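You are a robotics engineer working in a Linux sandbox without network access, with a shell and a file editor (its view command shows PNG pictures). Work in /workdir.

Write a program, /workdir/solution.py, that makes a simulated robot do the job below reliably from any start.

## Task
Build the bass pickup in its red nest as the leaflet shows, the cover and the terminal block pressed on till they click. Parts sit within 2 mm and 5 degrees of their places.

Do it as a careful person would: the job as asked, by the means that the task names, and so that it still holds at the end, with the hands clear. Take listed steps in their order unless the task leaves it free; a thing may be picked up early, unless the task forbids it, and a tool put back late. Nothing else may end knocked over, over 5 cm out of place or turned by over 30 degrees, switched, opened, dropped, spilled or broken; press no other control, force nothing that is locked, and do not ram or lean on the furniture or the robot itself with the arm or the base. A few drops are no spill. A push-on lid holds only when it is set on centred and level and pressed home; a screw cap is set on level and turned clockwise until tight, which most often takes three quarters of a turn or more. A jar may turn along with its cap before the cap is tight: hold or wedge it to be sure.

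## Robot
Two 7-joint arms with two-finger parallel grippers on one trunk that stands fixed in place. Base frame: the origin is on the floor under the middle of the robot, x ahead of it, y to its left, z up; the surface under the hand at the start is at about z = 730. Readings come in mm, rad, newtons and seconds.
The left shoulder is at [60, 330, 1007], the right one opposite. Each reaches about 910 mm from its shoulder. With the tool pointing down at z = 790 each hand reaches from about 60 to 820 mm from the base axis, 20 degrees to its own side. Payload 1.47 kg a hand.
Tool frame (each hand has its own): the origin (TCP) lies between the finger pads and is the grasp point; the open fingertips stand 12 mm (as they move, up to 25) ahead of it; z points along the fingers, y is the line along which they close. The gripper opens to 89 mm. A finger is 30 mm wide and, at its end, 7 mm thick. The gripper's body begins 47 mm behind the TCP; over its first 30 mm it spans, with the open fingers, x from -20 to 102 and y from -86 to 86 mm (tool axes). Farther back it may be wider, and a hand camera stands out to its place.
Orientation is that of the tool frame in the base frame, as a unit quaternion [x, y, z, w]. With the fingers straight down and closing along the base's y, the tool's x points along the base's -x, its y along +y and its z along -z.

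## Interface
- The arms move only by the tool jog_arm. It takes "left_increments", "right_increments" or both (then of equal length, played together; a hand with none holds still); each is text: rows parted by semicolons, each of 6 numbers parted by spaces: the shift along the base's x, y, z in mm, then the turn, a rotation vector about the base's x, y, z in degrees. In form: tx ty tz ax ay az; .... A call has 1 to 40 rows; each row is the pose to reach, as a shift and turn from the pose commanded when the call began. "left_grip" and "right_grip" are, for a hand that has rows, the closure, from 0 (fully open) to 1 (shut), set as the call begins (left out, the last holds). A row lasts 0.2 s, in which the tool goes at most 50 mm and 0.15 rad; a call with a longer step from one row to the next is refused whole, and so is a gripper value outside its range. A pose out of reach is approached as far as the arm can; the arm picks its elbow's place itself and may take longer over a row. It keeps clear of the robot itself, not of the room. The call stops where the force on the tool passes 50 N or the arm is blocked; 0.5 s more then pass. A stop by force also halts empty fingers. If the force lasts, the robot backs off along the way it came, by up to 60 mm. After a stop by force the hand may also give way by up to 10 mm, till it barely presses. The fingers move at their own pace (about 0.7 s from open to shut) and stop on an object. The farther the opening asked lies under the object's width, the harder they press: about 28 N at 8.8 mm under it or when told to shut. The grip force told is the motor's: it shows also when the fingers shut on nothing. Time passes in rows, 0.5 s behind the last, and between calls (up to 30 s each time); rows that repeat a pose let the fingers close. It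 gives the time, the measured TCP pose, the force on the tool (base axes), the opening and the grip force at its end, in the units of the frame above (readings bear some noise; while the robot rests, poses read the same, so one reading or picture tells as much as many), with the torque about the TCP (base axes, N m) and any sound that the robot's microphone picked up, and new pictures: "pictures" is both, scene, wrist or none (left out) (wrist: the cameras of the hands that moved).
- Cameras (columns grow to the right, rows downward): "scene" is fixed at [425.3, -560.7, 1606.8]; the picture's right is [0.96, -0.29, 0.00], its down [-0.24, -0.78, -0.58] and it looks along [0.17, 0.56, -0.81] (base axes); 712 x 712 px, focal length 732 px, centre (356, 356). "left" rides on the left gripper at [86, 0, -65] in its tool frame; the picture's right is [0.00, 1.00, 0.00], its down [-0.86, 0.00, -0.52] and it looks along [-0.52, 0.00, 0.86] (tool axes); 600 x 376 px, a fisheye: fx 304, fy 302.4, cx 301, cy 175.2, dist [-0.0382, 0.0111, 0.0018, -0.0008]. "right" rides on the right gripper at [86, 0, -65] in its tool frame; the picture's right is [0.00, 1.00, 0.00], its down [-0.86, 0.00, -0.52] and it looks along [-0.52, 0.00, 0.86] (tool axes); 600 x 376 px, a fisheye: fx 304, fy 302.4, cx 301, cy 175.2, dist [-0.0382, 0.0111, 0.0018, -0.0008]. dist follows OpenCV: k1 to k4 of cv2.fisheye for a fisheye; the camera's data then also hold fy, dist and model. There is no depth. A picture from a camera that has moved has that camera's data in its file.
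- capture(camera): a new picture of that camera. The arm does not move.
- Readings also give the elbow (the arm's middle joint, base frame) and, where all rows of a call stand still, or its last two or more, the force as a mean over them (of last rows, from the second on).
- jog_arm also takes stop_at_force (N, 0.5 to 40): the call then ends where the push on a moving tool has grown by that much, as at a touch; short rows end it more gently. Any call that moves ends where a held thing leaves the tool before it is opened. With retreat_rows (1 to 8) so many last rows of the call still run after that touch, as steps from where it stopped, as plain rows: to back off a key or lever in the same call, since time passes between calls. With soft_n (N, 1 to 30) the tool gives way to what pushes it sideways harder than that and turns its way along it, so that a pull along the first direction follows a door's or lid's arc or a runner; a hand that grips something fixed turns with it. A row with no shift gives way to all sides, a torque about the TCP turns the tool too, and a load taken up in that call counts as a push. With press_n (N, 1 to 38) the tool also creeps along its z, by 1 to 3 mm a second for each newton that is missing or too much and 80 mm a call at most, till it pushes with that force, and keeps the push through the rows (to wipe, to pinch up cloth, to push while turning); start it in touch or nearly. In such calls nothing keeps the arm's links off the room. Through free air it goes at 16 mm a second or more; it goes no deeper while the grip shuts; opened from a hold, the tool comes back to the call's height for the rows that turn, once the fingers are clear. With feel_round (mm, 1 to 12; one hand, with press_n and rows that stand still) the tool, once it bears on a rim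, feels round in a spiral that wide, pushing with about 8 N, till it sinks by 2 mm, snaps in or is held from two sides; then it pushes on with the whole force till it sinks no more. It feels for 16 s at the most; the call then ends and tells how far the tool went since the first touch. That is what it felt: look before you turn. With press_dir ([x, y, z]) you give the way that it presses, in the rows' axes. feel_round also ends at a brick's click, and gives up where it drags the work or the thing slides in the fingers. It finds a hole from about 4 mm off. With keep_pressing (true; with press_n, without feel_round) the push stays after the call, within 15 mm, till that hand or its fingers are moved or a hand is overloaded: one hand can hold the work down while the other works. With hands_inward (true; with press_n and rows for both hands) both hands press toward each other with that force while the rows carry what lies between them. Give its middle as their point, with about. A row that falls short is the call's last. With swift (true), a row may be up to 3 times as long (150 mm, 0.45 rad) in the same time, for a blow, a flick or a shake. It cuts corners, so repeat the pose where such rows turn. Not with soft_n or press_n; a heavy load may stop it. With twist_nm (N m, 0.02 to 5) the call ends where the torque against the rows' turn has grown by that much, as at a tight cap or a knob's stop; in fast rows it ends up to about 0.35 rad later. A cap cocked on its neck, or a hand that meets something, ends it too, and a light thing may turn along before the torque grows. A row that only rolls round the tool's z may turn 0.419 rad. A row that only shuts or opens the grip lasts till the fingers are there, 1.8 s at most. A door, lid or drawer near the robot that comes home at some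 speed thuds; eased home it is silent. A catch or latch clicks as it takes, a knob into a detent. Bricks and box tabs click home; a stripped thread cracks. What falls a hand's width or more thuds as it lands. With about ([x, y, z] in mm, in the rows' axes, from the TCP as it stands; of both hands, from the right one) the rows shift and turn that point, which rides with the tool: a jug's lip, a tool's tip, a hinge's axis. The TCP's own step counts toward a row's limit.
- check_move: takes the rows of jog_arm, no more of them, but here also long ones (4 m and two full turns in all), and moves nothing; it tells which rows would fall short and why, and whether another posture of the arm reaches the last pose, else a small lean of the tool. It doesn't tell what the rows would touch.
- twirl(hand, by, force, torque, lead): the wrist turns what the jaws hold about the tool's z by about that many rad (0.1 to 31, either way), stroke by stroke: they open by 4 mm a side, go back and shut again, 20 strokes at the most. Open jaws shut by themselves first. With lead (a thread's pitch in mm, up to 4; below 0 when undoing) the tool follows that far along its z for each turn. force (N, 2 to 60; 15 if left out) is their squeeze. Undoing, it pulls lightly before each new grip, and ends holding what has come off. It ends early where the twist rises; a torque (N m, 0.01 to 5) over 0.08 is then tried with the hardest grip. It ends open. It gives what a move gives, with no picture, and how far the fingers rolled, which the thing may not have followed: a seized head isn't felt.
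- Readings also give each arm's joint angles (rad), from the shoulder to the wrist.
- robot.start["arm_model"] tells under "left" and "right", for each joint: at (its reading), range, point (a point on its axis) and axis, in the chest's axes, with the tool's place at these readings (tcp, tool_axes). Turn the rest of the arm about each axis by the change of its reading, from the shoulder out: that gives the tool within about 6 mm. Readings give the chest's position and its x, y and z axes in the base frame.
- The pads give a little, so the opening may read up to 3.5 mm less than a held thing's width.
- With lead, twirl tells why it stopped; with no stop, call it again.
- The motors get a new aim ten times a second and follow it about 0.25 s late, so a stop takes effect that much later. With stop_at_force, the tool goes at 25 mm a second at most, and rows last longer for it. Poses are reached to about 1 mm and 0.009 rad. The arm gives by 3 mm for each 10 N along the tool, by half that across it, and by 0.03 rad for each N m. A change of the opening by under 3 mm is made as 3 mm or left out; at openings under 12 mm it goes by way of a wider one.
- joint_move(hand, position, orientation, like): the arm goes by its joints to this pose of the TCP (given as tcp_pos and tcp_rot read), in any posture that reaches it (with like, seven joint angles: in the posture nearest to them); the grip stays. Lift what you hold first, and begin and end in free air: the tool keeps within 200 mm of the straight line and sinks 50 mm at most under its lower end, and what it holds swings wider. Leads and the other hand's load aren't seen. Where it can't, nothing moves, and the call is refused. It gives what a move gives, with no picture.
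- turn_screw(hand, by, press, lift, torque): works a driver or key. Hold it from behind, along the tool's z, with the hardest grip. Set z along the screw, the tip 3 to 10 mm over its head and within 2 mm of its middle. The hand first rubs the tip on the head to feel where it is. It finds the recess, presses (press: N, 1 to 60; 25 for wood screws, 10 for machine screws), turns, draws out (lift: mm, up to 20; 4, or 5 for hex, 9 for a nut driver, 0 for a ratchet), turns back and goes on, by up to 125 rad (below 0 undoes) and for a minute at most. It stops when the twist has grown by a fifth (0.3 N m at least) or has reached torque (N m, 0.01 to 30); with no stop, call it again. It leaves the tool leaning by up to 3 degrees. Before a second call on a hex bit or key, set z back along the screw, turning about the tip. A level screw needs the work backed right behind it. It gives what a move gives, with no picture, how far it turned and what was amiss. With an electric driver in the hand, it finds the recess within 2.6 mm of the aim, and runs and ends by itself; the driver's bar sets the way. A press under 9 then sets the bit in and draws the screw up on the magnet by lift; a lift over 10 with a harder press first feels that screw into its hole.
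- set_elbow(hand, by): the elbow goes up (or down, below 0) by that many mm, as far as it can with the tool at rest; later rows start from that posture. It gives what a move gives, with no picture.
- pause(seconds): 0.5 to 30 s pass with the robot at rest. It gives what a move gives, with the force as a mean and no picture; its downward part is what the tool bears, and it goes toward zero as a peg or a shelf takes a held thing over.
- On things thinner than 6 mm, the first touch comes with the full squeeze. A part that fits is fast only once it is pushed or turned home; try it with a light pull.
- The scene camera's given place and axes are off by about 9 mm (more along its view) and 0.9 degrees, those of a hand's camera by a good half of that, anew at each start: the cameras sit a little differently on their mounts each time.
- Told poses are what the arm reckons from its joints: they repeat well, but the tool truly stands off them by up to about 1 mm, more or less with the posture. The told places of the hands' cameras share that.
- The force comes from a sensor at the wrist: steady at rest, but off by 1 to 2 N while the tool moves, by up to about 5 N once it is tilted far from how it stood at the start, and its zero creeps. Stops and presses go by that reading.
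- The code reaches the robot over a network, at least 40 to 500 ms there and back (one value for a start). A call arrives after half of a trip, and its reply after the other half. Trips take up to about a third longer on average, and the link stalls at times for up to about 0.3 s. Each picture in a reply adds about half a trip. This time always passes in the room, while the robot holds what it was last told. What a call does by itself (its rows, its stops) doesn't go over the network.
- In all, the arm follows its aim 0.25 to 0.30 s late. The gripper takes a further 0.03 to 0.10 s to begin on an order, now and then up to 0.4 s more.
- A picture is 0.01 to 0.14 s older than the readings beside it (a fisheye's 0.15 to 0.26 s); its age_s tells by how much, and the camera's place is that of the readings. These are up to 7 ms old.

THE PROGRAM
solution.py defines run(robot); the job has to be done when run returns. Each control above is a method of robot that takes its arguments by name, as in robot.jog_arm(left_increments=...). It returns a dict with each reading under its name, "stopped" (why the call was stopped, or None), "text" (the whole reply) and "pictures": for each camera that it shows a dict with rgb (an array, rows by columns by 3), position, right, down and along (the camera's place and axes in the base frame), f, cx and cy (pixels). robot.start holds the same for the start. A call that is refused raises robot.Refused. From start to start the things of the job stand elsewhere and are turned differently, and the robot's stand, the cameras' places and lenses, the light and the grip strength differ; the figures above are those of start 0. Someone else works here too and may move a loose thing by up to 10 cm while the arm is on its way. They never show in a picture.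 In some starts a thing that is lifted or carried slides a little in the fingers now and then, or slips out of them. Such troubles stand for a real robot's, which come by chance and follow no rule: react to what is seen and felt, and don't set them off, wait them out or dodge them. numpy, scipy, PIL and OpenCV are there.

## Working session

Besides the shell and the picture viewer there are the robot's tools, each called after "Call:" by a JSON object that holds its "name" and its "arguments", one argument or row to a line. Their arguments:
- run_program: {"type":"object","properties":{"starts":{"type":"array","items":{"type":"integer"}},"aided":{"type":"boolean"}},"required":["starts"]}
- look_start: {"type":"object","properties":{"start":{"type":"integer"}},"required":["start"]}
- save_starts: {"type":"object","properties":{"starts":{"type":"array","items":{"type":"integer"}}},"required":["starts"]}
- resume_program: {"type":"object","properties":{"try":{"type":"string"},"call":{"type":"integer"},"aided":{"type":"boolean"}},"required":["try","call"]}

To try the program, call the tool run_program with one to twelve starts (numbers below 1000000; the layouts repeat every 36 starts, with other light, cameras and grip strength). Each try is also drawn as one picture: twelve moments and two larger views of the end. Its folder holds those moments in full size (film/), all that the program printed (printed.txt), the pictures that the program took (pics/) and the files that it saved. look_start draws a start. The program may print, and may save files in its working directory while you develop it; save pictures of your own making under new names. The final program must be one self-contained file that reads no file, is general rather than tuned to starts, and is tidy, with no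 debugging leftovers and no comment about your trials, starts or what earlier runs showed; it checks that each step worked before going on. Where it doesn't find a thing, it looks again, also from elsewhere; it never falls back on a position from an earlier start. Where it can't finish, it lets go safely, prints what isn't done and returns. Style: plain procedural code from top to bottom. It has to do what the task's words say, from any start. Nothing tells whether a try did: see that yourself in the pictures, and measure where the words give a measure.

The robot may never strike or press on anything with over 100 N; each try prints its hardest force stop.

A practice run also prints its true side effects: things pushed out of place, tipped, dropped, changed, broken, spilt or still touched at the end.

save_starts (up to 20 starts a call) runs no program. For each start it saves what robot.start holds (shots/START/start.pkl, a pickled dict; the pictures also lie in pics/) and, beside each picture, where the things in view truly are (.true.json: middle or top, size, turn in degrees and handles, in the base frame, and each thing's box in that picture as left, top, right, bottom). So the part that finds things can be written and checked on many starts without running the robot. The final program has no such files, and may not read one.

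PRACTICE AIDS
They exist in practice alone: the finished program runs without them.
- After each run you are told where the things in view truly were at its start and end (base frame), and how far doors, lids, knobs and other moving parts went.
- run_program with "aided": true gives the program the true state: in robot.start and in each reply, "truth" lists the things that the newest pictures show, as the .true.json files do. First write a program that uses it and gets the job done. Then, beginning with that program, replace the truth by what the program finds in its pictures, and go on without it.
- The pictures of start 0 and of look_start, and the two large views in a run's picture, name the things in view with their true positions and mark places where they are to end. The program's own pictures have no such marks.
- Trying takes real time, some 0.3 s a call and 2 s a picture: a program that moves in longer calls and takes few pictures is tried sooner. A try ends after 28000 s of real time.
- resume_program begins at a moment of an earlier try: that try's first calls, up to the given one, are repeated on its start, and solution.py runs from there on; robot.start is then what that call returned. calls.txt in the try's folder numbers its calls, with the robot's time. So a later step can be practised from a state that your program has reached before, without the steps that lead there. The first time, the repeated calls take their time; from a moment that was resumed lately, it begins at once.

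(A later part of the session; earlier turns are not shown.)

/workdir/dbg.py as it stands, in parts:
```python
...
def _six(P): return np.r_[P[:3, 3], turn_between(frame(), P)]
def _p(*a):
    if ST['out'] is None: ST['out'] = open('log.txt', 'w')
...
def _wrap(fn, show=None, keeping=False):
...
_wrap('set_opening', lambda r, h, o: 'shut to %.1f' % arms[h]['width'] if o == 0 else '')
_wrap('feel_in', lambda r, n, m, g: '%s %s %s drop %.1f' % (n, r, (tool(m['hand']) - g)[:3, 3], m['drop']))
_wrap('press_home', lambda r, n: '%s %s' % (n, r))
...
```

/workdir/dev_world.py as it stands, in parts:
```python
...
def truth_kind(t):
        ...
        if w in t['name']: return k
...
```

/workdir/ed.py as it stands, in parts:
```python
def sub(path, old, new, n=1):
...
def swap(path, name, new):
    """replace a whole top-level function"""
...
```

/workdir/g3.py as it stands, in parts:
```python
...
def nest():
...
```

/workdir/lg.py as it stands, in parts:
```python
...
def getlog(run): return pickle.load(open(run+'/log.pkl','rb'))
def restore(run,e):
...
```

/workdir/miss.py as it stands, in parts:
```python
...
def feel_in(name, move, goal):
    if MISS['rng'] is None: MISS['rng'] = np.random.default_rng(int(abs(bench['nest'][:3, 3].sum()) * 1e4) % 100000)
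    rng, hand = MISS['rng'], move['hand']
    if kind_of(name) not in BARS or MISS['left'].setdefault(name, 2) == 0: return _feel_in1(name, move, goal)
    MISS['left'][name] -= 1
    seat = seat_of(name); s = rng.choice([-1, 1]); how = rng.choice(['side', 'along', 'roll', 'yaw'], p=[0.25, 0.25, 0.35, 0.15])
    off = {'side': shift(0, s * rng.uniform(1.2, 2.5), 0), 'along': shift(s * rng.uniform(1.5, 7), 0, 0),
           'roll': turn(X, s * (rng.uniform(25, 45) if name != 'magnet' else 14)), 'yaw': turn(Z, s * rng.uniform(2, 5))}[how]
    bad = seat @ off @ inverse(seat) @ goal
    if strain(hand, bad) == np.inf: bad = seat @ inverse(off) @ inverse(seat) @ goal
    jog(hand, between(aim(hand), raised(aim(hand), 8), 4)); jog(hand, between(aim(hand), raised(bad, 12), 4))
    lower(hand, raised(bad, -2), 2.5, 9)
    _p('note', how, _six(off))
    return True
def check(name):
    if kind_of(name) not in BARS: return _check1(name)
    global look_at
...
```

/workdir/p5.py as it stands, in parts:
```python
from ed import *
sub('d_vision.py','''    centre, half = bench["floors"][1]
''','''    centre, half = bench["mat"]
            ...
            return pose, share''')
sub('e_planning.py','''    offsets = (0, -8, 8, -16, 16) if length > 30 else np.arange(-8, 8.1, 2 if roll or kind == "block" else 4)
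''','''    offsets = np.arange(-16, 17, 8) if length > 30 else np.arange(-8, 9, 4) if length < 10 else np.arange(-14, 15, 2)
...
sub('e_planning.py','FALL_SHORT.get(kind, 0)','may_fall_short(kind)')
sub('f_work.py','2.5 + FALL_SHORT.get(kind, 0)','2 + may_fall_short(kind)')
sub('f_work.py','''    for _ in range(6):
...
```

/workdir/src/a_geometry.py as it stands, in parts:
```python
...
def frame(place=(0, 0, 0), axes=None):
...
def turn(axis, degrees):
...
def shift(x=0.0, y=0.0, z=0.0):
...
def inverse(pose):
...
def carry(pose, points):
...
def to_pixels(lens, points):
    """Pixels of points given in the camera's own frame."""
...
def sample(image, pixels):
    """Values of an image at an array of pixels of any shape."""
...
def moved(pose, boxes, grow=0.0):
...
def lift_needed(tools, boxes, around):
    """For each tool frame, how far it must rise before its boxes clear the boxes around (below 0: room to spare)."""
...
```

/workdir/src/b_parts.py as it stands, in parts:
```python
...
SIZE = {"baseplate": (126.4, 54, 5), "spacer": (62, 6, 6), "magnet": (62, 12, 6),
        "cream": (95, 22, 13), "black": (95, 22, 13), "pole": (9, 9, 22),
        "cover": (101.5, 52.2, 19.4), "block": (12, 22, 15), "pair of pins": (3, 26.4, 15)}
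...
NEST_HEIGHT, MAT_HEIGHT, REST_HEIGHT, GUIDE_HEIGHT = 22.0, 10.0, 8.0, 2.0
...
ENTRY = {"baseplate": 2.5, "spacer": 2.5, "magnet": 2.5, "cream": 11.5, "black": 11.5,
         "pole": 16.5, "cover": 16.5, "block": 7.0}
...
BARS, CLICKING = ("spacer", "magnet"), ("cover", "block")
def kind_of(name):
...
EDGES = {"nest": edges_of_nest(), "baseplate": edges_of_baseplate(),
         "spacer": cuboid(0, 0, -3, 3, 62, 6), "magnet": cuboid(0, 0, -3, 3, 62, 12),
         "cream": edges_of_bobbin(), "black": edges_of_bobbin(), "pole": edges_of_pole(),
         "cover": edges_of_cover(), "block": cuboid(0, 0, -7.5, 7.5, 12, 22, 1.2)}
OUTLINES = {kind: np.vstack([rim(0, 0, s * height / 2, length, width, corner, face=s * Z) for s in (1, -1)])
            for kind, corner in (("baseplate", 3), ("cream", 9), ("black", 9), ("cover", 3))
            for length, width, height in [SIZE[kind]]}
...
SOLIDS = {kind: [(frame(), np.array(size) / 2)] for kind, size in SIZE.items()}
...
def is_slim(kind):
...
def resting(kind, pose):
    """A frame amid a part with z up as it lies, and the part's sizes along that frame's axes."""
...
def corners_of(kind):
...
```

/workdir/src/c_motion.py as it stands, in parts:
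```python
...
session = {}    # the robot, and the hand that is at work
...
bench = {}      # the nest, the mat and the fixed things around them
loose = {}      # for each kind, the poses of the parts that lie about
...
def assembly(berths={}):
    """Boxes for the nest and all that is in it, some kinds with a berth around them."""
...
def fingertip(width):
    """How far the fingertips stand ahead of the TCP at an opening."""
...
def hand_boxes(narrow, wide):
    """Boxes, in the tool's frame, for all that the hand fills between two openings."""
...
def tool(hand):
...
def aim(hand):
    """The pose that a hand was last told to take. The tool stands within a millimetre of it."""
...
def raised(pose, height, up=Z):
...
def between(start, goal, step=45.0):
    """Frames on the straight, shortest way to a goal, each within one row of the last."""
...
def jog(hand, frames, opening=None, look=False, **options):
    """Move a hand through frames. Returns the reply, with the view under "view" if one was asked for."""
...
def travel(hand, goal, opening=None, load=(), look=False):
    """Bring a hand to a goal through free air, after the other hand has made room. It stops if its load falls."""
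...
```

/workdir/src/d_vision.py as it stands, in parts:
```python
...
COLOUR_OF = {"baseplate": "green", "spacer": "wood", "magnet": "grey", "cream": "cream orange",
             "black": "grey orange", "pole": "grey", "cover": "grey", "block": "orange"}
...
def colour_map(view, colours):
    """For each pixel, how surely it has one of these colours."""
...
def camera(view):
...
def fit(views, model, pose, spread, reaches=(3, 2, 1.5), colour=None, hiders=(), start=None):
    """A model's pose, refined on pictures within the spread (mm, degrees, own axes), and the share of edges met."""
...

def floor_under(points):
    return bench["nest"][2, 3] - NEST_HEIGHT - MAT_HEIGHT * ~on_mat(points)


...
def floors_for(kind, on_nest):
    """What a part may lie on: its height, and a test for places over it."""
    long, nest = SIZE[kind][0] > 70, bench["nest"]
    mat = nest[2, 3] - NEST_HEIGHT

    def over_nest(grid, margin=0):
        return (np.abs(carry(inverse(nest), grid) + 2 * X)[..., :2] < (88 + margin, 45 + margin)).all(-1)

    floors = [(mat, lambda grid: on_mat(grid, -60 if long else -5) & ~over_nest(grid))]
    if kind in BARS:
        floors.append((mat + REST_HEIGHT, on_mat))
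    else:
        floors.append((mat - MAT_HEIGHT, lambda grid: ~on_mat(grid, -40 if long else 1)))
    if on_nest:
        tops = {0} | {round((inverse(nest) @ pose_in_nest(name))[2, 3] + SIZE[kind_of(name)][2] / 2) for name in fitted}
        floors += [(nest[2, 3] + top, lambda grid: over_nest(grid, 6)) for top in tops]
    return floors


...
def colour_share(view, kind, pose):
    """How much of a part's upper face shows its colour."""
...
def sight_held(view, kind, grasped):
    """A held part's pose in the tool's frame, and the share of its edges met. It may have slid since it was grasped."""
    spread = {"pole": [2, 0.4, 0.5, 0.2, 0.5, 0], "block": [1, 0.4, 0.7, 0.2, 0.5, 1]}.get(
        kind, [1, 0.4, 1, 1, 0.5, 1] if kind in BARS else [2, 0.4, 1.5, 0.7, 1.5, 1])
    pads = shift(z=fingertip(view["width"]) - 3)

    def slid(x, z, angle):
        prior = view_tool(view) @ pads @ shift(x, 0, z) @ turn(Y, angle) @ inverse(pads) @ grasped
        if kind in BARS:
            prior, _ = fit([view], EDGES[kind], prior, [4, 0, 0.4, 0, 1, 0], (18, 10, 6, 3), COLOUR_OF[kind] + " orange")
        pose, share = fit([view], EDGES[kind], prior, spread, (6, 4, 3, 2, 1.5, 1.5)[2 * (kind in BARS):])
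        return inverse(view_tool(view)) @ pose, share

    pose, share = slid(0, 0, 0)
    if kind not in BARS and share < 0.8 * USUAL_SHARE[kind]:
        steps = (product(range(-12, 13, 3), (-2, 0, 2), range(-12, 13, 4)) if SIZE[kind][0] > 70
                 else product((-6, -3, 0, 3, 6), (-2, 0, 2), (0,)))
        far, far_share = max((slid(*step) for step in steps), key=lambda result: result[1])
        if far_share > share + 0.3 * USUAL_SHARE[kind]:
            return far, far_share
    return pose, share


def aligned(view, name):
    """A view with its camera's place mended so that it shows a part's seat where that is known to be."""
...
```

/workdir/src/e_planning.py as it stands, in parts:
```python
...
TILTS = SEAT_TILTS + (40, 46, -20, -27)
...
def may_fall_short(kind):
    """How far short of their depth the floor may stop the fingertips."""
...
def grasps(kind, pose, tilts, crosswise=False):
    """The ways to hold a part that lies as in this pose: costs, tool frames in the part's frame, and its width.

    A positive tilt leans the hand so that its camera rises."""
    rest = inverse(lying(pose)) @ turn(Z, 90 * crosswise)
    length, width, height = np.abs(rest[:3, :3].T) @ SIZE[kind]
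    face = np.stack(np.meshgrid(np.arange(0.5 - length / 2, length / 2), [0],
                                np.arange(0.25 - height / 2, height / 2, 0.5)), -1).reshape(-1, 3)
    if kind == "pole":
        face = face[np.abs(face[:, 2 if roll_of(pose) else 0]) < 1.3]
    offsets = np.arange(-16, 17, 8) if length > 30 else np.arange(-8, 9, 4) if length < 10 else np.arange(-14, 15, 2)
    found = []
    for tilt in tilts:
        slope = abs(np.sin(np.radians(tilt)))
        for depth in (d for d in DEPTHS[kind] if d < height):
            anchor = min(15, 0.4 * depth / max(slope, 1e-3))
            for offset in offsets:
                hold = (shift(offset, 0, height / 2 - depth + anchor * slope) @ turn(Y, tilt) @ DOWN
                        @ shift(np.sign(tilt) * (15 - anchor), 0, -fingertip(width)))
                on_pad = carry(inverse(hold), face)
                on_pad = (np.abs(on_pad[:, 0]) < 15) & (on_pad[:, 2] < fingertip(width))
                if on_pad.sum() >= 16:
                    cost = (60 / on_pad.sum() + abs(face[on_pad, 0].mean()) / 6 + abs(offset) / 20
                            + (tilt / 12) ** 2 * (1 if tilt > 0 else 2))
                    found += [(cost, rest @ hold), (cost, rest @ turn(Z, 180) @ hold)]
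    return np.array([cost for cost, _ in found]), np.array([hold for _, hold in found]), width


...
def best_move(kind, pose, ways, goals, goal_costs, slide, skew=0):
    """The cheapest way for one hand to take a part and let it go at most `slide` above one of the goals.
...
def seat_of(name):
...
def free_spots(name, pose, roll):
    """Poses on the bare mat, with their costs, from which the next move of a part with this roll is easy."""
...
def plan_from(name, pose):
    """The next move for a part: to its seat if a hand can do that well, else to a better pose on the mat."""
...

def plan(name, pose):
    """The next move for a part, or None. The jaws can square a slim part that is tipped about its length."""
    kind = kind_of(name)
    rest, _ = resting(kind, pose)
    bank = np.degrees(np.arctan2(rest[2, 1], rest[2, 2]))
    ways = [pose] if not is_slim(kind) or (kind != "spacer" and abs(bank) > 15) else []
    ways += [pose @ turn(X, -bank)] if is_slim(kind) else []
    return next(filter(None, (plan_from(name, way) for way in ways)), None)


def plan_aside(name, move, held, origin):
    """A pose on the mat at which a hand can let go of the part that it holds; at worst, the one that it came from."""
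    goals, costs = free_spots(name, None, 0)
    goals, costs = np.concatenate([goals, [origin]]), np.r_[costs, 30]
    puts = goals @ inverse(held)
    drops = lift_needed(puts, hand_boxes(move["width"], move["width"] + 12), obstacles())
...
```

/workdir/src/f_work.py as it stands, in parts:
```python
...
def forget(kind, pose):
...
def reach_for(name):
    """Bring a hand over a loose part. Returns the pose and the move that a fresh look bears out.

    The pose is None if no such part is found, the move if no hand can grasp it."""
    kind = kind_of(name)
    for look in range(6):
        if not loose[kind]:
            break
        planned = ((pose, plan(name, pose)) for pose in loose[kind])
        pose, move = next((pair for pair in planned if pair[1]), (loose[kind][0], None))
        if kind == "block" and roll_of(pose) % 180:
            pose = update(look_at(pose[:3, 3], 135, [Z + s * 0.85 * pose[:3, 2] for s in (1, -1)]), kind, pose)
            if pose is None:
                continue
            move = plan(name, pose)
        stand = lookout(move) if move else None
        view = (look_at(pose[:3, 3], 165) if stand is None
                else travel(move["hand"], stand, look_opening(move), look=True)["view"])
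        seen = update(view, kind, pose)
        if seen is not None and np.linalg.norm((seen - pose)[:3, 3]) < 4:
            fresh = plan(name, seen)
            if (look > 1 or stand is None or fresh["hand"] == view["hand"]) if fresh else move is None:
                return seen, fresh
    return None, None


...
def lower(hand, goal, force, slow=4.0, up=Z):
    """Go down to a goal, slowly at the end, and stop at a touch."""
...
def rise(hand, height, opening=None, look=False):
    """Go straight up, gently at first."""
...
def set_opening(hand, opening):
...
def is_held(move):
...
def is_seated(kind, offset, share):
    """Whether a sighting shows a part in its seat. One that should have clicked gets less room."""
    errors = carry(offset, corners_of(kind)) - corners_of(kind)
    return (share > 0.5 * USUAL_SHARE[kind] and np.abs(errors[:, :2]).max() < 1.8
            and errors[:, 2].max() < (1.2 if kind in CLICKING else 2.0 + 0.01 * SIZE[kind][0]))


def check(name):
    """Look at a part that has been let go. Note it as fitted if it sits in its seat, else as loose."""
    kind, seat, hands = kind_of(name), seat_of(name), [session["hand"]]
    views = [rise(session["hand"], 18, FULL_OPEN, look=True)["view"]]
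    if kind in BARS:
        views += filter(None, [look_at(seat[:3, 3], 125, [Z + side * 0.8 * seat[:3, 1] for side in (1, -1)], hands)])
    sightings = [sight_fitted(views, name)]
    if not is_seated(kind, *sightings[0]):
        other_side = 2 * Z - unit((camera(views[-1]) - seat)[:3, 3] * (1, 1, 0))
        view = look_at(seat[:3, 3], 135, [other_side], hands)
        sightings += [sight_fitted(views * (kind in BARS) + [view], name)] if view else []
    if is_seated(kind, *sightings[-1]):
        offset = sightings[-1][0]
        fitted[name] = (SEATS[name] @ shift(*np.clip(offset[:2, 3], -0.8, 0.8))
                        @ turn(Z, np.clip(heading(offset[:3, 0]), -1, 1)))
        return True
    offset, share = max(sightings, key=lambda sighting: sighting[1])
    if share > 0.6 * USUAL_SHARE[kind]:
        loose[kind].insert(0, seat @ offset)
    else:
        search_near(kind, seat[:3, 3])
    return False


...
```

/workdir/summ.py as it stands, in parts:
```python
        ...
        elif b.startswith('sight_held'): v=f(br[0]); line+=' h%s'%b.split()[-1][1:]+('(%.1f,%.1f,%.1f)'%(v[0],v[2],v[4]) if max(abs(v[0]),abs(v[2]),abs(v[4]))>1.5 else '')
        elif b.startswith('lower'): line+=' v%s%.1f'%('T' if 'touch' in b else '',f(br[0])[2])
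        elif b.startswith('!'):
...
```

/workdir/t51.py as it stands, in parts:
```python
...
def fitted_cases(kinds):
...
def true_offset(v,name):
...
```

```bash
cd /workdir && python3 - <<'EOF'
from ed import *
swap('f_work.py','take','''def feel_top(hand, kind, pose, goal):
    """Touch a bar's top with a fingertip. Returns the grasp, mended for the height felt, or None if nothing is there."""
    probe = goal @ shift(y=3.8)
    top = raised(probe, lift_needed(probe[None], hand_boxes(0, 0), moved(pose, SOLIDS[kind]))[0])
    travel(hand, raised(top, 18), 0)
    touched = lower(hand, raised(top, -10), 1.5, 21)["stopped"]
    mended = raised(goal, (tool(hand) - top)[2, 3])
    jog(hand, between(aim(hand), raised(aim(hand), 6), 3))
    return mended if touched else None


def take(kind, pose, move):
    """Grasp a part and lift it. Returns its pose in the tool's frame, or None if it isn't held."""
    hand, goal, up = move["hand"], move["take"], move["up"]
    if kind in BARS:
        goal = feel_top(hand, kind, pose, goal)
    else:
        travel(hand, raised(goal, 22, up), move["opening"])
    if goal is not None:
        jog(hand, [raised(goal, (aim(hand) - goal)[:3, 3] @ up, up)], move["opening"])
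        set_opening(hand, move["opening"])
        touched = lower(hand, goal, 3, up=up)["stopped"]
        if np.linalg.norm((tool(hand) - goal)[:3, 3]) < 2 + may_fall_short(kind):
            if touched:
                rise(hand, max(fingertip(move["width"]) - fingertip(move["opening"]) - 0.8, 0.3))
            set_opening(hand, 0)
            if is_held(move):
                held = inverse(tool(hand)) @ goal @ inverse(move["grasp"])
                held[1, 3] = 0
                forget(kind, pose)
                rise(hand, 18)
                return held
            set_opening(hand, move["opening"])
    session["failed"].append(move["take"])
    rise(hand, 32)
    return None
''')
swap('e_planning.py','plan','''def plan(name, pose):
    """The next move for a part, or None.

    The jaws can square a slim part that is tipped about its length, but a tipped spacer is best taken by its ends."""
    kind = kind_of(name)
    if not is_slim(kind):
        return plan_from(name, pose)
    rest, _ = resting(kind, pose)
    bank = np.degrees(np.arctan2(rest[2, 1], rest[2, 2]))
    squared, move = pose @ turn(X, -bank), None
    if abs(bank) > 15:
        move = (best_move(kind, squared, grasps(kind, squared, TILTS, True), *free_spots(name, squared, 0), 1.0)
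                if kind == "spacer" else plan_from(name, pose))
    return move if move and np.isfinite(move["cost"]) else plan_from(name, squared)
''')
sub('e_planning.py','np.arange(-8, 9, 4) if length < 10','np.arange(-12, 13, 4) if crosswise and length < 10 else np.arange(-8, 9, 4) if length < 10')
sub('f_work.py','''        planned = ((pose, plan(name, pose)) for pose in loose[kind])
        pose, move = next((pair for pair in planned if pair[1]), (loose[kind][0], None))
''','''        poses = [pose for pose in loose[kind] if over_nest(pose[:3, 3])] or loose[kind]
        planned = ((pose, plan(name, pose)) for pose in poses)
        pose, move = next((pair for pair in planned if pair[1]), (poses[0], None))
''')
sub('d_vision.py','''    long, nest = SIZE[kind][0] > 70, bench["nest"]
    mat = nest[2, 3] - NEST_HEIGHT

    def over_nest(grid, margin=0):
        return (np.abs(carry(inverse(nest), grid) + 2 * X)[..., :2] < (88 + margin, 45 + margin)).all(-1)

''','''    long, nest = SIZE[kind][0] > 70, bench["nest"]
    mat = nest[2, 3] - NEST_HEIGHT
''')
sub('d_vision.py','''def floor_under(points):''','''def over_nest(points, margin=0.0):
    return (np.abs(carry(inverse(bench["nest"]), points) + 2 * X)[..., :2] < (88 + margin, 45 + margin)).all(-1)


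def floor_under(points):''')
swap('d_vision.py','sight_fitted','''def is_tipped(view, pose):
    """Whether a view along a spacer shows it broader than its top, as one that is tipped about its length is."""
    strips = np.array([[(x, side * 4.4, 2) for x in range(-24, 25, 3)] for side in (1, -1)])
    return sample(colour_map(view, "wood"), to_pixels(view, carry(inverse(camera(view)) @ pose, strips))).mean(1).max()


def sight_fitted(views, name):
    """Where a part that has been let go stands, in its seat's frame, and the share of its edges met."""
    kind, seat, hiders = kind_of(name), seat_of(name), moved(frame(), assembly(), -0.4)
    views = [aligned(view, name) for view in views]
    model = OUTLINES["disc"] if kind == "pole" else EDGES[kind]
    spread = {"pole": [0.3, 0.3, 5, 0, 0, 0], "spacer": [4, 2, 3, 1, 3, 3], "magnet": [4, 2, 3, 8, 3, 3]}.get(kind, [0.7, 0.7, 4, 1, 3, 1])
    starts = [raised(seat, height) for height in np.arange(0, ENTRY[kind] + 1, 2.0)]
    if kind in BARS:
        starts = [fit(views, OUTLINES[kind], start, spread, (18, 10, 5, 3), COLOUR_OF[kind], hiders)[0] for start in starts]
    pose, share = max((fit(views, model, seat, spread, (4, 3, 2, 1.5, 1.5), None, hiders, start) for start in starts),
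                      key=lambda result: result[1])
    share *= min(max(colour_share(view, kind, pose) for view in views) / 0.4, 1)
    return inverse(seat) @ pose @ turn(X, 45 * (kind == "spacer" and is_tipped(views[0], pose) > 0.5)), share
''')
EOF
cat > t56.py <<'EOF'
exec(open('/workdir/t51.py').read().split('#main')[0])
rows=[]
for d,e in fitted_cases(BARS):
    v,name=restore(d,e); k=kind_of(name); V=v if isinstance(v,list) else [v]
    if d[-3:]=='151' or len(V)>2: continue
    off,t=true_offset(V[-1],name); P,sh=sight_fitted(V,name)
    b=np.degrees(np.arctan2(P[2,1],P[2,2])); Q=P@turn(X,-45) if b>30 else P
    sp=is_tipped(aligned(V[0],name),seat_of(name)@Q) if k=='spacer' else 0
    er=carry(Q,corners_of(k))-corners_of(k)
    good=off is not None and np.abs(off).max()<2.6 and min(t['tilt']%90,-t['tilt']%90)<2
    rows.append((good,'%s#%d%s%d %.2f xy%.1f z%.1f sp%.1f'%(d[-3:],V[0]['id'],k[0],len(V),sh,np.abs(er[:,:2]).max(),er[:,2].max(),sp),off,t and t['tilt']))
print(' | '.join(r[1] for r in rows if r[0]))
for r in rows:
    if not r[0]: print(r[1],r[2] if r[2] is None else r[2].round(1),r[3])
EOF
python3 t56.py
```

```text
149#42s1 0.58 xy0.5 z-0.8 sp0.0 | 149#56s1 0.57 xy0.9 z-1.1 sp0.0 | 149#70m1 0.67 xy1.9 z-2.2 sp0.0 | 150#52s1 0.48 xy1.3 z-1.1 sp0.1 | 150#66s1 0.58 xy0.4 z-1.2 sp0.0 | 150#80m1 0.56 xy2.3 z-2.0 sp0.0 | 153#57s1 0.56 xy0.4 z-1.2 sp0.0 | 153#72s1 0.61 xy0.4 z-0.7 sp0.0 | 153#86m1 0.52 xy0.6 z-1.7 sp0.0 | 154#42s1 0.58 xy0.6 z-0.7 sp0.0 | 154#72m1 0.54 xy2.0 z-1.1 sp0.0 | 155#43s1 0.63 xy0.6 z-0.6 sp0.0 | 155#71m1 0.68 xy2.1 z-1.8 sp0.0 | 156#44s1 0.56 xy0.9 z-0.9 sp0.2 | 156#58s1 0.58 xy0.6 z-1.0 sp0.1 | 156#72m1 0.65 xy0.8 z-1.6 sp0.0 | 157#59s1 0.58 xy1.0 z-0.8 sp0.5 | 157#80s1 0.56 xy1.0 z-0.0 sp0.2 | 157#97m1 0.72 xy1.9 z-2.1 sp0.0 |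 159#42s1 0.61 xy0.4 z-1.4 sp0.0 | 159#56s1 0.59 xy1.1 z-1.2 sp0.0 | 159#70m1 0.69 xy1.0 z-1.3 sp0.0 | 160#57s1 0.54 xy1.9 z-1.1 sp0.0 | 160#89m1 0.71 xy1.8 z-1.7 sp0.0 | 161#52s1 0.58 xy0.8 z-1.4 sp0.5 | 161#66s1 0.60 xy0.6 z-0.5 sp0.0 | 161#80m1 0.74 xy1.0 z-0.8 sp0.0 | 162#42s1 0.59 xy0.6 z-0.5 sp0.0 | 162#56s1 0.57 xy0.4 z-0.7 sp0.0 | 162#70m1 0.63 xy1.3 z-0.9 sp0.0 | 230#97s2 0.61 xy0.6 z-0.1 sp0.2 | 230#114m2 0.70 xy0.4 z-0.1 sp0.0
154#58s1 0.52 xy1.5 z0.9 sp1.0 [-1.4 -0.4  1.1] 44
155#57s1 0.67 xy0.8 z-2.6 sp0.0 [1.7 0.1 2.4] 2
160#74s1 0.60 xy1.3 z-1.5 sp0.2 [-2.7 -0.3  0.7] 0
216#122s1 0.75 xy1.0 z-0.2 sp1.0 [-1.  -0.1  1.7] 118
216#152s1 0.74 xy1.4 z-2.4 sp0.0 [1.  0.3 2.7] 2
216#181m1 0.67 xy1.3 z4.6 sp0.0 [-1.   2.1  2.7] 16
216#182m1 0.67 xy0.7 z2.0 sp0.0 [-1.   2.1  2.7] 16
217#76s1 0.79 xy8.6 z2.3 sp0.0 [-9.1  0.2  2.6] 90
217#103s1 0.61 xy0.9 z-0.5 sp1.0 [-0.1 -0.4  1.6] 118
219#83s1 0.44 xy1.2 z-1.3 sp0.0 [17.2 -0.9  2.5] 3
219#112s1 0.63 xy0.8 z-2.4 sp0.0 [ 2.2 -0.5  2.5] 2
230#79s2 0.45 xy1.7 z-0.2 sp1.0 [-1.2 -0.3  0.9] 118
233#43s2 0.57 xy7.4 z2.7 sp0.5 [ 6.4 -0.6  2.2] 3
233#61s2 0.39 xy7.3 z3.0 sp1.0 [ 0.4 -0.6  1.2] 48
237#44s2 0.55 xy2.6 z2.1 sp0.0 [-1.2  1.6  4.2] 2
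237#63s2 0.41 xy1.7 z3.1 sp1.0 [0.8 0.6 3.2] 45
243#43s2 0.44 xy1.4 z2.8 sp1.0 [ 0.8 -0.5  2.1] 46
```

```bash
cd /workdir && python3 - <<'EOF'
from ed import *
sub('d_vision.py','strips))).mean(1).max()','strips))).mean(1).max() > 0.75')
sub('d_vision.py','is_tipped(views[0], pose) > 0.5))','is_tipped(views[0], pose)))')
sub('f_work.py','(1.2 if kind in CLICKING else','(1.2 if kind in CLICKING + BARS else')
sub('f_work.py','One that should have clicked gets less room.','A bar, or a part that should have clicked, gets less room.')
sub('d_vision.py','[1, 0.4, 1, 1, 0.5, 1] if kind in BARS','[1, 0.4, 0.5, 1, 0.5, 1] if kind in BARS')
sub('/workdir/miss.py',"setdefault(name, 2)","setdefault(name, 1)")
sub('/workdir/miss.py',"    _p('note', how, _six(off))\n","    _p('note', how, _six(off))\n    if how == 'roll':\n        set_opening(hand, 14 if name != 'magnet' else 20); jog(hand, between(aim(hand), aim(hand) @ shift(z=-10), 3)); jog(hand, between(aim(hand), raised(goal, 10), 4))\n")
s=open('/workdir/miss.py').read(); open('/workdir/miss.py','w').write(s[:s.index('def check(name):')])
sub('/workdir/dbg.py',"_wrap('feel_in',","_wrap('feel_top', lambda r, h, k, p, g: 'NONE' if r is None else '%.1f' % (r - g)[2, 3])\n_wrap('feel_in',")
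sub('/workdir/summ.py',"        elif b.startswith('lower')","        elif b.startswith('feel_top'): line+=' top'+b.split()[1]\n        elif b.startswith('set_opening'): line+=' w'+b.split()[-1]\n        elif b.startswith('lower')")
EOF
./mk.sh dbg.py miss.py
```

```text
1991 solution.py
```

Call:
{"name": "run_program", "arguments": {
  "starts": [230,233,237,243],
  "aided": true
}}

```text
start 230: the program ran to its end; ended at 840 s after 266 calls; force stops 0; side effects: none; picture: runs/021_start230/film.png
truly, at the start (base frame, mm): pickup baseplate middle [489.0, 156.0, 750.0], turned -123.0 degrees; bar magnet middle [627.0, 265.0, 751.0], turned -90.0 degrees; maple spacer middle [617.0, 365.0, 751.0], turned -90.0 degrees; maple spacer middle [657.0, 365.0, 751.0], turned -90.0 degrees; black coil bobbin middle [505.0, 284.0, 746.0], turned -4.0 degrees; cream coil bobbin middle [809.0, 403.0, 746.0], turned 6.0 degrees; pole piece middle [721.0, -302.0, 751.0], turned -88.0 degrees; pole piece middle [577.0, 50.0, 751.0], turned 128.0 degrees; pole piece middle [694.0, -300.0, 751.0], turned -40.0 degrees; pole piece middle [519.0, 33.0, 751.0], turned -15.0 degrees; pole piece middle [694.0, 183.0, 751.0], turned -90.0 degrees; pole piece middle [483.0, -20.0, 751.0], turned -144.0 degrees; pole piece middle [572.0, 82.0, 751.0], turned -30.0 degrees; pole piece middle [521.0, -259.0, 751.0], turned -54.0 degrees; pickup cover middle [602.0, -298.0, 750.0], turned -130.0 degrees; terminal block middle [745.0, -80.0, 746.0], turned -33.0 degrees
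truly, at the end (base frame, mm): pickup baseplate middle [652.0, 73.0, 772.0], turned -90.0 degrees; bar magnet middle [627.0, 265.0, 751.0], turned -90.0 degrees; maple spacer middle [672.0, 83.0, 768.0], turned -90.0 degrees; maple spacer middle [539.0, -20.0, 743.0], turned -180.0 degrees; black coil bobbin middle [505.0, 284.0, 746.0], turned -4.0 degrees; cream coil bobbin middle [809.0, 403.0, 746.0], turned 6.0 degrees; pole piece middle [721.0, -302.0, 751.0], turned -88.0 degrees; pole piece middle [577.0, 50.0, 751.0], turned 128.0 degrees; pole piece middle [694.0, -300.0, 751.0], turned -40.0 degrees; pole piece middle [519.0, 33.0, 751.0], turned -15.0 degrees; pole piece middle [694.0, 183.0, 751.0], turned -90.0 degrees; pole piece middle [483.0, -20.0, 751.0], turned -144.0 degrees; pole piece middle [572.0, 82.0, 751.0], turned -30.0 degrees; pole piece middle [521.0, -259.0, 751.0], turned -54.0 degrees; pickup cover middle [602.0, -298.0, 750.0], turned -130.0 degrees; terminal block middle [745.0, -80.0, 746.0], turned -33.0 degrees
Not done: spacer 1, spacer 2, magnet, cream bobbin, black bobbin, pole 1, pole 2, pole 3, pole 4, pole 5, pole 6, pole 7, pole 8, cover, block

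start 233: the program ran to its end; ended at 619 s after 238 calls; force stops 0; side effects: none; picture: runs/021_start233/film.png
truly, at the start (base frame, mm): pickup baseplate middle [493.0, -12.0, 746.0], turned -113.0 degrees; bar magnet middle [677.0, 265.0, 751.0], turned -90.0 degrees; maple spacer middle [667.0, 365.0, 751.0], turned -90.0 degrees; maple spacer middle [707.0, 365.0, 751.0], turned -90.0 degrees; black coil bobbin middle [800.0, 203.0, 746.0], turned -113.0 degrees; cream coil bobbin middle [909.0, 336.0, 746.0], turned -154.0 degrees; pole piece middle [623.0, -63.0, 751.0], turned 116.0 degrees; pole piece middle [652.0, -177.0, 751.0], turned -161.0 degrees; pole piece middle [716.0, -286.0, 751.0], turned -28.0 degrees; pole piece middle [724.0, -207.0, 751.0], turned -52.0 degrees; pole piece middle [617.0, -18.0, 751.0], turned -4.0 degrees; pole piece middle [753.0, -259.0, 751.0], turned -96.0 degrees; pole piece middle [608.0, 59.0, 751.0], turned 129.0 degrees; pole piece middle [584.0, -257.0, 751.0], turned 66.0 degrees; pickup cover middle [579.0, 145.0, 750.0], turned -130.0 degrees; terminal block middle [788.0, 34.0, 746.0], turned -111.0 degrees
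truly, at the end (base frame, mm): pickup baseplate middle [702.0, 73.0, 772.0], turned -90.0 degrees; bar magnet middle [702.0, 83.0, 768.0], turned -90.0 degrees; maple spacer middle [722.0, 83.0, 768.0], turned -90.0 degrees; maple spacer middle [682.0, 83.0, 768.0], turned -90.0 degrees; black coil bobbin middle [800.0, 203.0, 746.0], turned -113.0 degrees; cream coil bobbin middle [909.0, 336.0, 746.0], turned -154.0 degrees; pole piece middle [623.0, -63.0, 751.0], turned 116.0 degrees; pole piece middle [652.0, -177.0, 751.0], turned -161.0 degrees; pole piece middle [716.0, -286.0, 751.0], turned -28.0 degrees; pole piece middle [724.0, -207.0, 751.0], turned -52.0 degrees; pole piece middle [617.0, -18.0, 751.0], turned -4.0 degrees; pole piece middle [753.0, -259.0, 751.0], turned -96.0 degrees; pole piece middle [608.0, 59.0, 751.0], turned 129.0 degrees; pole piece middle [584.0, -257.0, 751.0], turned 66.0 degrees; pickup cover middle [579.0, 145.0, 750.0], turned -130.0 degrees; terminal block middle [788.0, 34.0, 746.0], turned -111.0 degrees
Had to stop: test ends
Not done: cream bobbin, black bobbin, pole 1, pole 2, pole 3, pole 4, pole 5, pole 6, pole 7, pole 8, cover, block

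start 237: the program ran to its end; ended at 317 s after 134 calls; force stops 0; side effects: none; picture: runs/021_start237/film.png
truly, at the start (base frame, mm): pickup baseplate middle [535.0, 281.0, 755.0], turned 110.0 degrees; bar magnet middle [627.0, 165.0, 751.0], turned -90.0 degrees; maple spacer middle [617.0, 265.0, 751.0], turned -90.0 degrees; maple spacer middle [657.0, 265.0, 751.0], turned -90.0 degrees; black coil bobbin middle [532.0, 46.0, 746.0], turned 140.0 degrees; cream coil bobbin middle [772.0, 252.0, 746.0], turned 88.0 degrees; pole piece middle [747.0, -4.0, 751.0], turned -69.0 degrees; pole piece middle [446.0, -201.0, 741.0], turned -152.0 degrees; pole piece middle [730.0, -299.0, 751.0], turned -52.0 degrees; pole piece middle [600.0, -184.0, 751.0], turned -91.0 degrees; pole piece middle [575.0, -118.0, 751.0], turned 139.0 degrees; pole piece middle [726.0, -136.0, 751.0], turned -103.0 degrees; pole piece middle [670.0, -193.0, 751.0], turned -132.0 degrees; pole piece middle [460.0, -103.0, 741.0], turned 150.0 degrees; pickup cover middle [725.0, -416.0, 750.0], turned 7.0 degrees; terminal block middle [463.0, -274.0, 737.0], turned -151.0 degrees
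truly, at the end (base frame, mm): pickup baseplate middle [652.0, -27.0, 772.0], turned -90.0 degrees; bar magnet middle [652.0, -16.0, 768.0], turned -90.0 degrees; maple spacer middle [672.0, -16.0, 768.0], turned 90.0 degrees; maple spacer middle [632.0, -16.0, 769.0], turned 90.0 degrees; black coil bobbin middle [532.0, 46.0, 746.0], turned 140.0 degrees; cream coil bobbin middle [772.0, 252.0, 746.0], turned 88.0 degrees; pole piece middle [747.0, -4.0, 751.0], turned -69.0 degrees; pole piece middle [446.0, -201.0, 741.0], turned -152.0 degrees; pole piece middle [730.0, -299.0, 751.0], turned -52.0 degrees; pole piece middle [600.0, -184.0, 751.0], turned -91.0 degrees; pole piece middle [575.0, -118.0, 751.0], turned 139.0 degrees; pole piece middle [726.0, -136.0, 751.0], turned -103.0 degrees; pole piece middle [670.0, -193.0, 751.0], turned -132.0 degrees; pole piece middle [460.0, -103.0, 741.0], turned 150.0 degrees; pickup cover middle [725.0, -416.0, 750.0], turned 7.0 degrees; terminal block middle [463.0, -274.0, 737.0], turned -151.0 degrees
Had to stop: test ends
Not done: cream bobbin, black bobbin, pole 1, pole 2, pole 3, pole 4, pole 5, pole 6, pole 7, pole 8, cover, block

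start 243: the program ran to its end; ended at 743 s after 257 calls; force stops 0; side effects: none; picture: runs/021_start243/film.png
truly, at the start (base frame, mm): pickup baseplate middle [516.0, 195.0, 757.0], turned 58.0 degrees; bar magnet middle [627.0, 165.0, 751.0], turned -90.0 degrees; maple spacer middle [617.0, 265.0, 751.0], turned -90.0 degrees; maple spacer middle [657.0, 265.0, 751.0], turned -90.0 degrees; black coil bobbin middle [692.0, 359.0, 746.0], turned -97.0 degrees; cream coil bobbin middle [823.0, 290.0, 746.0], turned 173.0 degrees; pole piece middle [576.0, -210.0, 751.0], turned -124.0 degrees; pole piece middle [650.0, -162.0, 751.0], turned -107.0 degrees; pole piece middle [445.0, -182.0, 741.0], turned 112.0 degrees; pole piece middle [456.0, -106.0, 741.0], turned 141.0 degrees; pole piece middle [485.0, -214.0, 751.0], turned -62.0 degrees; pole piece middle [458.0, -211.0, 741.0], turned 134.0 degrees; pole piece middle [494.0, -52.0, 751.0], turned 96.0 degrees; pole piece middle [581.0, -137.0, 751.0], turned -104.0 degrees; pickup cover middle [637.0, -411.0, 750.0], turned -21.0 degrees; terminal block middle [517.0, -119.0, 746.0], turned -128.0 degrees
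truly, at the end (base frame, mm): pickup baseplate middle [653.0, -27.0, 772.0], turned -90.0 degrees; bar magnet middle [627.0, 165.0, 751.0], turned -90.0 degrees; maple spacer middle [529.0, -1.0, 743.0], turned 0.0 degrees; black coil bobbin middle [692.0, 359.0, 746.0], turned -97.0 degrees; cream coil bobbin middle [823.0, 290.0, 746.0], turned 173.0 degrees; pole piece middle [576.0, -210.0, 751.0], turned -124.0 degrees; pole piece middle [650.0, -162.0, 751.0], turned -107.0 degrees; pole piece middle [445.0, -182.0, 741.0], turned 112.0 degrees; pole piece middle [456.0, -106.0, 741.0], turned 141.0 degrees; pole piece middle [485.0, -214.0, 751.0], turned -62.0 degrees; pole piece middle [458.0, -211.0, 741.0], turned 134.0 degrees; pole piece middle [494.0, -52.0, 751.0], turned 96.0 degrees; pole piece middle [581.0, -137.0, 751.0], turned -104.0 degrees; pickup cover middle [637.0, -411.0, 750.0], turned -21.0 degrees; terminal block middle [517.0, -119.0, 746.0], turned -128.0 degrees
Not done: spacer 1, spacer 2, magnet, cream bobbin, black bobbin, pole 1, pole 2, pole 3, pole 4, pole 5, pole 6, pole 7, pole 8, cover, block
```

```bash
cd /workdir && python3 summ.py runs/021_* | grep -v "baseplate\|cpu" | sed 's/ x / /g; s/search_near spacer True[^7]*7[0-9.]* /SN /g; s/   */ /g' | cut -c1-1000
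```

```text
== runs/021_start230
836 spacer 1 False : vT9.9 top-0.1 v-0.0 w5.6 T(l t-0 c0.3) h.50 h.50 h.47 vT4.8 note side [0. 1.73 0. 0. 0. 0. fit(0.2,-1.0,0.7;45.1,-0.8).49 fit(0.3,0.2,-1.5;44.8,1.4).43 check spacer 1 NOT SEATED vT9.4 top-0.6 v0.8 w0.0 T(l t-3 c2.3 FAIL) SN 83. 7 noplan noplan vT7.2 SN 82.65 7 vT11.7 top1.7 v-0.8 w0.0 T(l t-0 c0.8 FAIL) SN 232.74 7 xMOVED SN noplan vT10.1 top0.1 v0.3 w5.6 T(l t-0 c0.3) h.32(-5.4,0.0,-0.1) h.50 vT3.9 set_down spacer True insert spacer 1 back vT9.9 top-0.1 v-0.1 w5.6 T(l t-0 c0.3) h.38(-5.6,0.0,-0.1) h.33(-6.5,-0.0,-0.1) h.31(2.6,-0.1,-0.1) h.33(-4.5,-0.1,-0.1) vT8.2 feel[10.6,4.5,-4.4]? feel[5.6,3.3,-5.3] NOTIN(16.6,6.2,-3.0/0.0) h.49 h.38(-1.6,-0.1,0.0) h.45(-3.3,0.0,-0.0) h.56(-4.5,-0.1,-0.1) vT8.8 feel[10.8,5.5,-6.1] feel[8.8,1.4,-4.5]? NOTIN(19.9,6.7,-4.2/0.0) h.59 vT3.2 set_down spacer True insert spacer 1 back vT10.0 top0.0 v-0.6 w5.6 T(l t-0 c0.3) h.44(-4.3,-0.1,-0.0) h.36(-7.5,-0.1,-0.1) h.37(2.5,-0.1,-0.1) h.44(-1.6,-0.0,0.0) vT6.4 feel[-0.6,-2.5,-0.2]? fee
== runs/021_start233
231 spacer 1 : vT9.9 top-0.1 v0.2 w5.5 T(l t-0 c1.3) h.60 h.60 h.59 vT5.2 note roll [ 0. 0. 0. 26.61 0. fit(0.2,-1.1,-0.4;45.0,-0.3).55 fit(0.1,0.8,0.3;44.6,0.3).49 check spacer 1 NOT SEATED noplan noplan vT7.8 SN 82.8 7 vT8.2 top-1.8 v0.3 w5.5 T(l t0 c1.7) h.55 h.55 h.50 vT5.3 feel[1.8,0.2,-2.6] in(2.2,-0.1,1.1/0.0) fit(0.8,1.0,-1.1;-0.3,0.6).50
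399 spacer 2 : vT9.9 top-0.1 v0.4 w5.5 T(l t-0 c0.3) h.57 h.57 h.57 vT4.2 note side [ 0. -1.22 0. 0. 0. fit(0.3,1.5,0.8;44.9,0.1).47 fit(0.6,-0.1,-2.1;45.3,-0.1).51 check spacer 2 NOT SEATED noplan vT10.3 top0.3 v-0.5 w5.5 T(l t-7 c7.7) h.57 h.57 h.65 vT3.0 feel[-1.1,6.8,2.3]? NOTIN(-1.1,7.0,3.5/0.0) insert spacer 2 lost SN 90.65 7 vT10.1 top0.1 v0.5 w62.1 T(l t-0 c5.7 stage) h.41(-5.0,2.0,-1.5) vT5.5 set_down spacer True vT9.9 top-0.1 v-0.3 w5.5 T(l t-0 c0.3) h.47 h.47 h.43 v1.1 feel[-1.2,-0.8,-0.5]? in(-1.1,-1.0,-0.7/0.0) fit(0.3,-0.5,-1.1;0.3,-0.3).55
614 magnet : vT10.1 top0.1 v0.1 w12.0 T(l t-0 c0.3) h.60 h.60 h.56 vT4.9 note side [0. 1.59 0. 0. 0. 0. fit(0.3,1.6,1.5;15.7,0.2).67 fit(0.4,1.5,1.4;15.5,-0.1).64 check magnet NOT SEATED vT10.3 top0.3 v0.7 w0.0 T(l t-16 c7.5 stage FAIL) search_near magnet True [704.36 83.37 7 vT9.8 top-0.2 v-0.1 w0.0 T(l t0 c2.4 FAIL) search_near magnet True [701.33 82.78 7 noplan vT3.9 search_near magnet True [702.12 83.24 7 vT7.9 top-2.1 v-0.1 w62.1 T(l t-0 c7.7 stage) h.06 vT3.0 set_down magnet True vT9.8 top-0.2 v0.0 w12.0 T(l t-0 c0.3) h.67 h.67 h.58 vT1.3 feel[0.1,-0.3,0.1] in(0.2,-0.1,-0.2/0.0) fit(0.3,-0.0,-0.1;2.2,0.3).72
== runs/021_start237
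191 spacer 1 : vT10.0 top-0.0 v0.4 w5.6 T(l t-0 c1.1) h.50 h.50 h.52 vT4.5 note roll [ 0. 0. 0. 38.12 0. fit(1.5,0.2,1.1;-0.5,-2.5).57 fit(1.5,-0.1,1.2;-0.1,-2.4).58 check spacer 1 NOT SEATED vT11.0 top1.0 v-0.6 w5.6 T(r t-2 c0.4) h.59 h.59 h.53 vT2.2 feel[-0.3,0.3,-0.2]? in(0.2,0.7,0.3/0.0) fit(-0.1,0.2,-0.4;-0.4,0.5).57
276 spacer 2 : vT10.3 top0.3 v-0.0 w5.6 T(l t-0 c0.4) h.52(-1.5,0.2,0.4) h.52(-1.5,0.2,0.4) h.54(-1.6,0.2,0.6) vT5.2 note yaw [ 0. 0. 0. 0. 0. fit(0.7,-0.3,2.5;-0.2,-0.5).48 fit(0.9,0.4,2.7;0.2,-0.2).52 check spacer 2 NOT SEATED vT10.3 top0.3 v-0.4 w5.6 T(l t0 c0.3) h.52 h.52 h.58 vT1.2 feel[1.6,0.4,0.1] in(1.9,-0.0,-0.2/0.0) fit(-0.1,0.1,-0.7;0.3,0.2).55
313 magnet : vT10.0 top-0.0 v0.3 w12.0 T(l t-0 c0.3) h.57 h.57 h.50 vT2.9 note roll [ 0. 0. 0. 14. 0. 0.] fit(-0.2,0.3,0.3;1.9,0.5).62
== runs/021_start243
738 spacer 1 False : vT10.8 top0.8 v-0.0 w5.6 T(l t-0 c0.9) h.54 h.54 h.53 vT4.2 note side [ 0. -2.04 0. 0. 0. fit(1.2,-0.3,2.2;45.1,-0.1).41 fit(0.4,0.8,0.6;44.8,-0.0).47 check spacer 1 NOT SEATED vT10.6 top0.6 v-0.3 w0.0 T(l t8 c2.0 FAIL) SN -16.78 7 xNONE SN -16.85 7 vT8.3 top-1.7 v-0.2 w62.1 T(r t-0 c2.5 stage) h.30 vT5.5 set_down spacer True vT9.1 top-0.9 v0.1 w6.5 T(r t-0 c0.3) h.54(-1.7,-0.0,-0.1) h.54(-1.7,-0.0,-0.1) h.56 vT2.9 feel[-1.3,-1.0,0.0] feel[-7.3,2.4,-0.2]? NOTIN(-8.1,1.8,1.0/0.0) h.53 h.56 vT2.6 feel[-3.8,-0.9,0.2]? in(-3.8,-1.1,1.1/0.0) fit(-1.2,-4.3,6.6;0.2,-1.1).49 fit(0.3,-4.3,1.7;-0.2,0.4).66 check spacer 1 NOT SEATED vT10.3 top0.3 v-0.3 w6.5 T(r t0 c0.3) h.60 h.60 h.62 vT3.6 feel[-0.5,-0.8,0.0] feel[3.6,2.8,0.2]? NOTIN(3.3,2.1,2.0/0.0) h.65 h.60 vT3.9 feel[-0.7,1.0,-0.3] feel[-7.1,2.7,0.3]? NOTIN(-7.1,4.0,2.3/0.0) h.69 vT3.5 set_down spacer True insert spacer 1 back vT9.2 top-0.8 v0.2 w6.5 T(r t-0 c0.3) h.52 h.52 h.50 vT3.2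 feel[-1.1,-1.5,-0.5] in(-0.7,-1.3,1.
```

```bash
cd /workdir && python3 - <<'EOF'
exec(open('/workdir/lg2.py').read())
seen=set()
for d in ('runs/021_start243','runs/021_start230'):
  for e in getlog(d):
    if e['fn']=='sight_held':
        v=e['state'][4][0]
        for t in v['truth'] or []:
            if truth_kind(t)=='spacer' and np.linalg.norm(np.array(t['centre'])-v['told'][:3,3])<45:
                key=(d[-3:],v['hand'],round(v['width'],1),t['tilt'],str(t['size']))
                if key not in seen: seen.add(key); print(key, v['id'])
print(t)
EOF
python3 summ.py runs/021_start243 runs/021_start230 | grep "spacer 1" | sed 's/ x / /g; s/search_near spacer True[^7]*7[0-9.]* /SN /g; s/   */ /g' | cut -c1000-2000
```

```text
('243', 'left', 5.6, 1, '[62.0, 6.0, 6.0]') 39
('243', 'right', 62.1, 50, '[62.0, 6.0, 6.0]') 77
('243', 'right', 6.5, 91, '[62.0, 6.0, 6.0]') 92
('243', 'right', 6.5, 90, '[62.0, 6.0, 6.0]') 117
('243', 'right', 6.5, 93, '[62.0, 6.0, 6.0]') 145
('243', 'right', 6.5, 94, '[62.0, 6.0, 6.0]') 146
('243', 'right', 62.1, 109, '[62.0, 6.0, 6.0]') 173
('243', 'right', 6.5, 89, '[62.0, 6.0, 6.0]') 189
('243', 'right', 6.5, 92, '[62.0, 6.0, 6.0]') 209
('230', 'left', 5.6, 2, '[62.0, 6.0, 6.0]') 39
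('230', 'left', 5.6, 51, '[62.0, 6.0, 6.0]') 99
('230', 'left', 5.6, 3, '[62.0, 6.0, 6.0]') 115
('230', 'left', 5.6, 48, '[62.0, 6.0, 6.0]') 116
('230', 'left', 5.6, 59, '[62.0, 6.0, 6.0]') 117
('230', 'left', 5.6, 60, '[62.0, 6.0, 6.0]') 118
('230', 'left', 5.6, 1, '[62.0, 6.0, 6.0]') 118
('230', 'left', 5.6, 53, '[62.0, 6.0, 6.0]') 123
('230', 'left', 5.6, 32, '[62.0, 6.0, 6.0]') 124
('230', 'left', 5.6, 15, '[62.0, 6.0, 6.0]') 125
('230', 'left', 5.6, 14, '[62.0, 6.0, 6.0]') 126
('230', 'left', 5.6, 47, '[62.0, 6.0, 6.0]') 147
('230', 'left', 5.6, 50, '[62.0, 6.0, 6.0]') 148
('230', 'left', 5.6, 55, '[62.0, 6.0, 6.0]') 149
('230', 'left', 5.6, 89, '[62.0, 6.0, 6.0]') 150
('230', 'left', 5.6, 90, '[62.0, 6.0, 6.0]') 155
('230', 'left', 5.6, 91, '[62.0, 6.0, 6.0]') 158
('230', 'left', 5.6, 4, '[62.0, 6.0, 6.0]') 179
('230', 'left', 5.6, 0, '[62.0, 6.0, 6.0]') 187
('230', 'left', 5.6, 5, '[62.0, 6.0, 6.0]') 211
('230', 'left', 5.6, 92, '[62.0, 6.0, 6.0]') 219
{'name': 'terminal block', 'centre': [745.0, -80.0, 746.0], 'size': [12.0, 22.0, 15.0], 'yaw': -33.0, 'tilt': 90, 'foot_top_z': [740.0, 752.0]}
.2/0.0) fit(0.3,0.7,-0.1;44.8,0.1).65 fit(0.4,0.7,-0.0;44.4,0.1).64 check spacer 1 NOT SEATED xNONE SN -23.13 7 xMOVED xNONE SN -17.64 7 vT5.0 top-5.0 v0.2 w62.1 T(r t-0 c1.9 stage) h.24(4.3,0.7,-0.3) vT4.3 set_down spacer True xMOVED vT9.2 top-0.8 v-0.2 w6.5 T(r t-0 c0.3) h.57 h.57 h.59 vT2.6 feel[-3.0,-2.6,0.3]? feel[2.2,5.3,0.0]? in(-0.7,2.6,1.2/0.0) fit(-2.3,-1.5,1.4;-0.1,-0.2).60 fit(-2.0,-1.6,1.8;-0.3,0.8).62 check spacer 1 NOT SEATED vT10.3 top0.3 v0.2 w6.5 T(r t1 c0.3) h.52 h.52 h.57 vT3.4 feel[-1.0,-0.8,0.3] feel[-4.3,4.5,0.4]? NOTIN(-5.1,4.4,2.1/0.0) h.49 h.55 vT3.6 feel[-1.4,-0.8,-0.3] feel[0.9,7.4,0.2]? NOTIN(0.2,7.5,2.0/0.0) h.64 vT3.9 set_down spacer True insert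 spacer 1 back vT9.1 top-0.9 v-0.3 w6.5 T(r t-0 c0.3) h.55(1.6,0.1,-0.3) h.55(1.6,0.1,-0.3) h.49 vT2.8 feel[-5.2,4.1,0.6]? feel[2.0,4.8,0.0]? NOTIN(-3.4,9.4,1.8/0.0) h.56(1.6,0.0,-0.3) h.53 vT3.0 feel[-2.0,-6.8,0.3]? feel[-5.2,2.6,0.0]? NOTIN(-6.9,-3.6,1.6/0.0) h.68(1.6,0.2,-0.1) vT3.2 set_down spacer True insert sp
el[2.4,5.2,-0.1]? NOTIN(2.1,3.1,4.8/0.0) h.26(-6.1,-0.0,-0.1) h.52(4.2,0.1,-0.0) h.67 h.53(-2.7,-0.1,-0.1) vT6.6 feel[0.3,-2.9,-0.1]? feel[9.3,-0.6,-2.6]? NOTIN(10.0,-3.8,1.9/0.0) h.66 vT4.2 set_down spacer True insert spacer 1 back vT9.8 top-0.2 v-0.1 w5.6 T(l t-0 c0.3) h.38(-5.9,-0.1,-0.1) h.41(4.0,0.1,-0.0) h.70 h.54(-2.9,-0.1,-0.1) vT6.7 feel[0.1,-3.2,-0.1]? feel[-13.4,4.2,-3.0]? NOTIN(-13.0,1.0,2.1/0.0) h.55 h.49(-3.3,-0.1,-0.1) h.57(-5.5,-0.1,-0.0) h.49(4.0,0.0,-0.0) vT7.3 feel[0.1,-3.4,0.0]? feel[11.0,2.3,-4.9]? NOTIN(11.4,-1.9,0.5/0.0) h.63 vT3.9 set_down spacer True insert spacer 1 back vT10.1 top0.1 v0.1 w5.6 T(l t-0 c0.3) h.37(-6.4,-0.1,-0.1) h.43(2.8,-0.0,-0.1) h.73 h.43(-2.9,-0.1,-0.0) vT7.7 feel[-0.2,-3.6,-0.4]? feel[-10.1,9.0,-2.9]? NOTIN(-10.5,5.2,2.5/0.0) h.55 h.47(-3.1,-0.1,-0.1) h.38(-5.8,-0.1,-0.1) h.46(4.1,-0.0,-0.1) vT7.2 feel[-0.2,-2.9,-0.1]? feel[11.9,0.4,-6.5] NOTIN(12.0,-2.6,-0.9/0.0) h.57 vT3.7 set_down spacer True insert spacer 1 back vT10.1 top0.1 v-0.4 w5.6
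```

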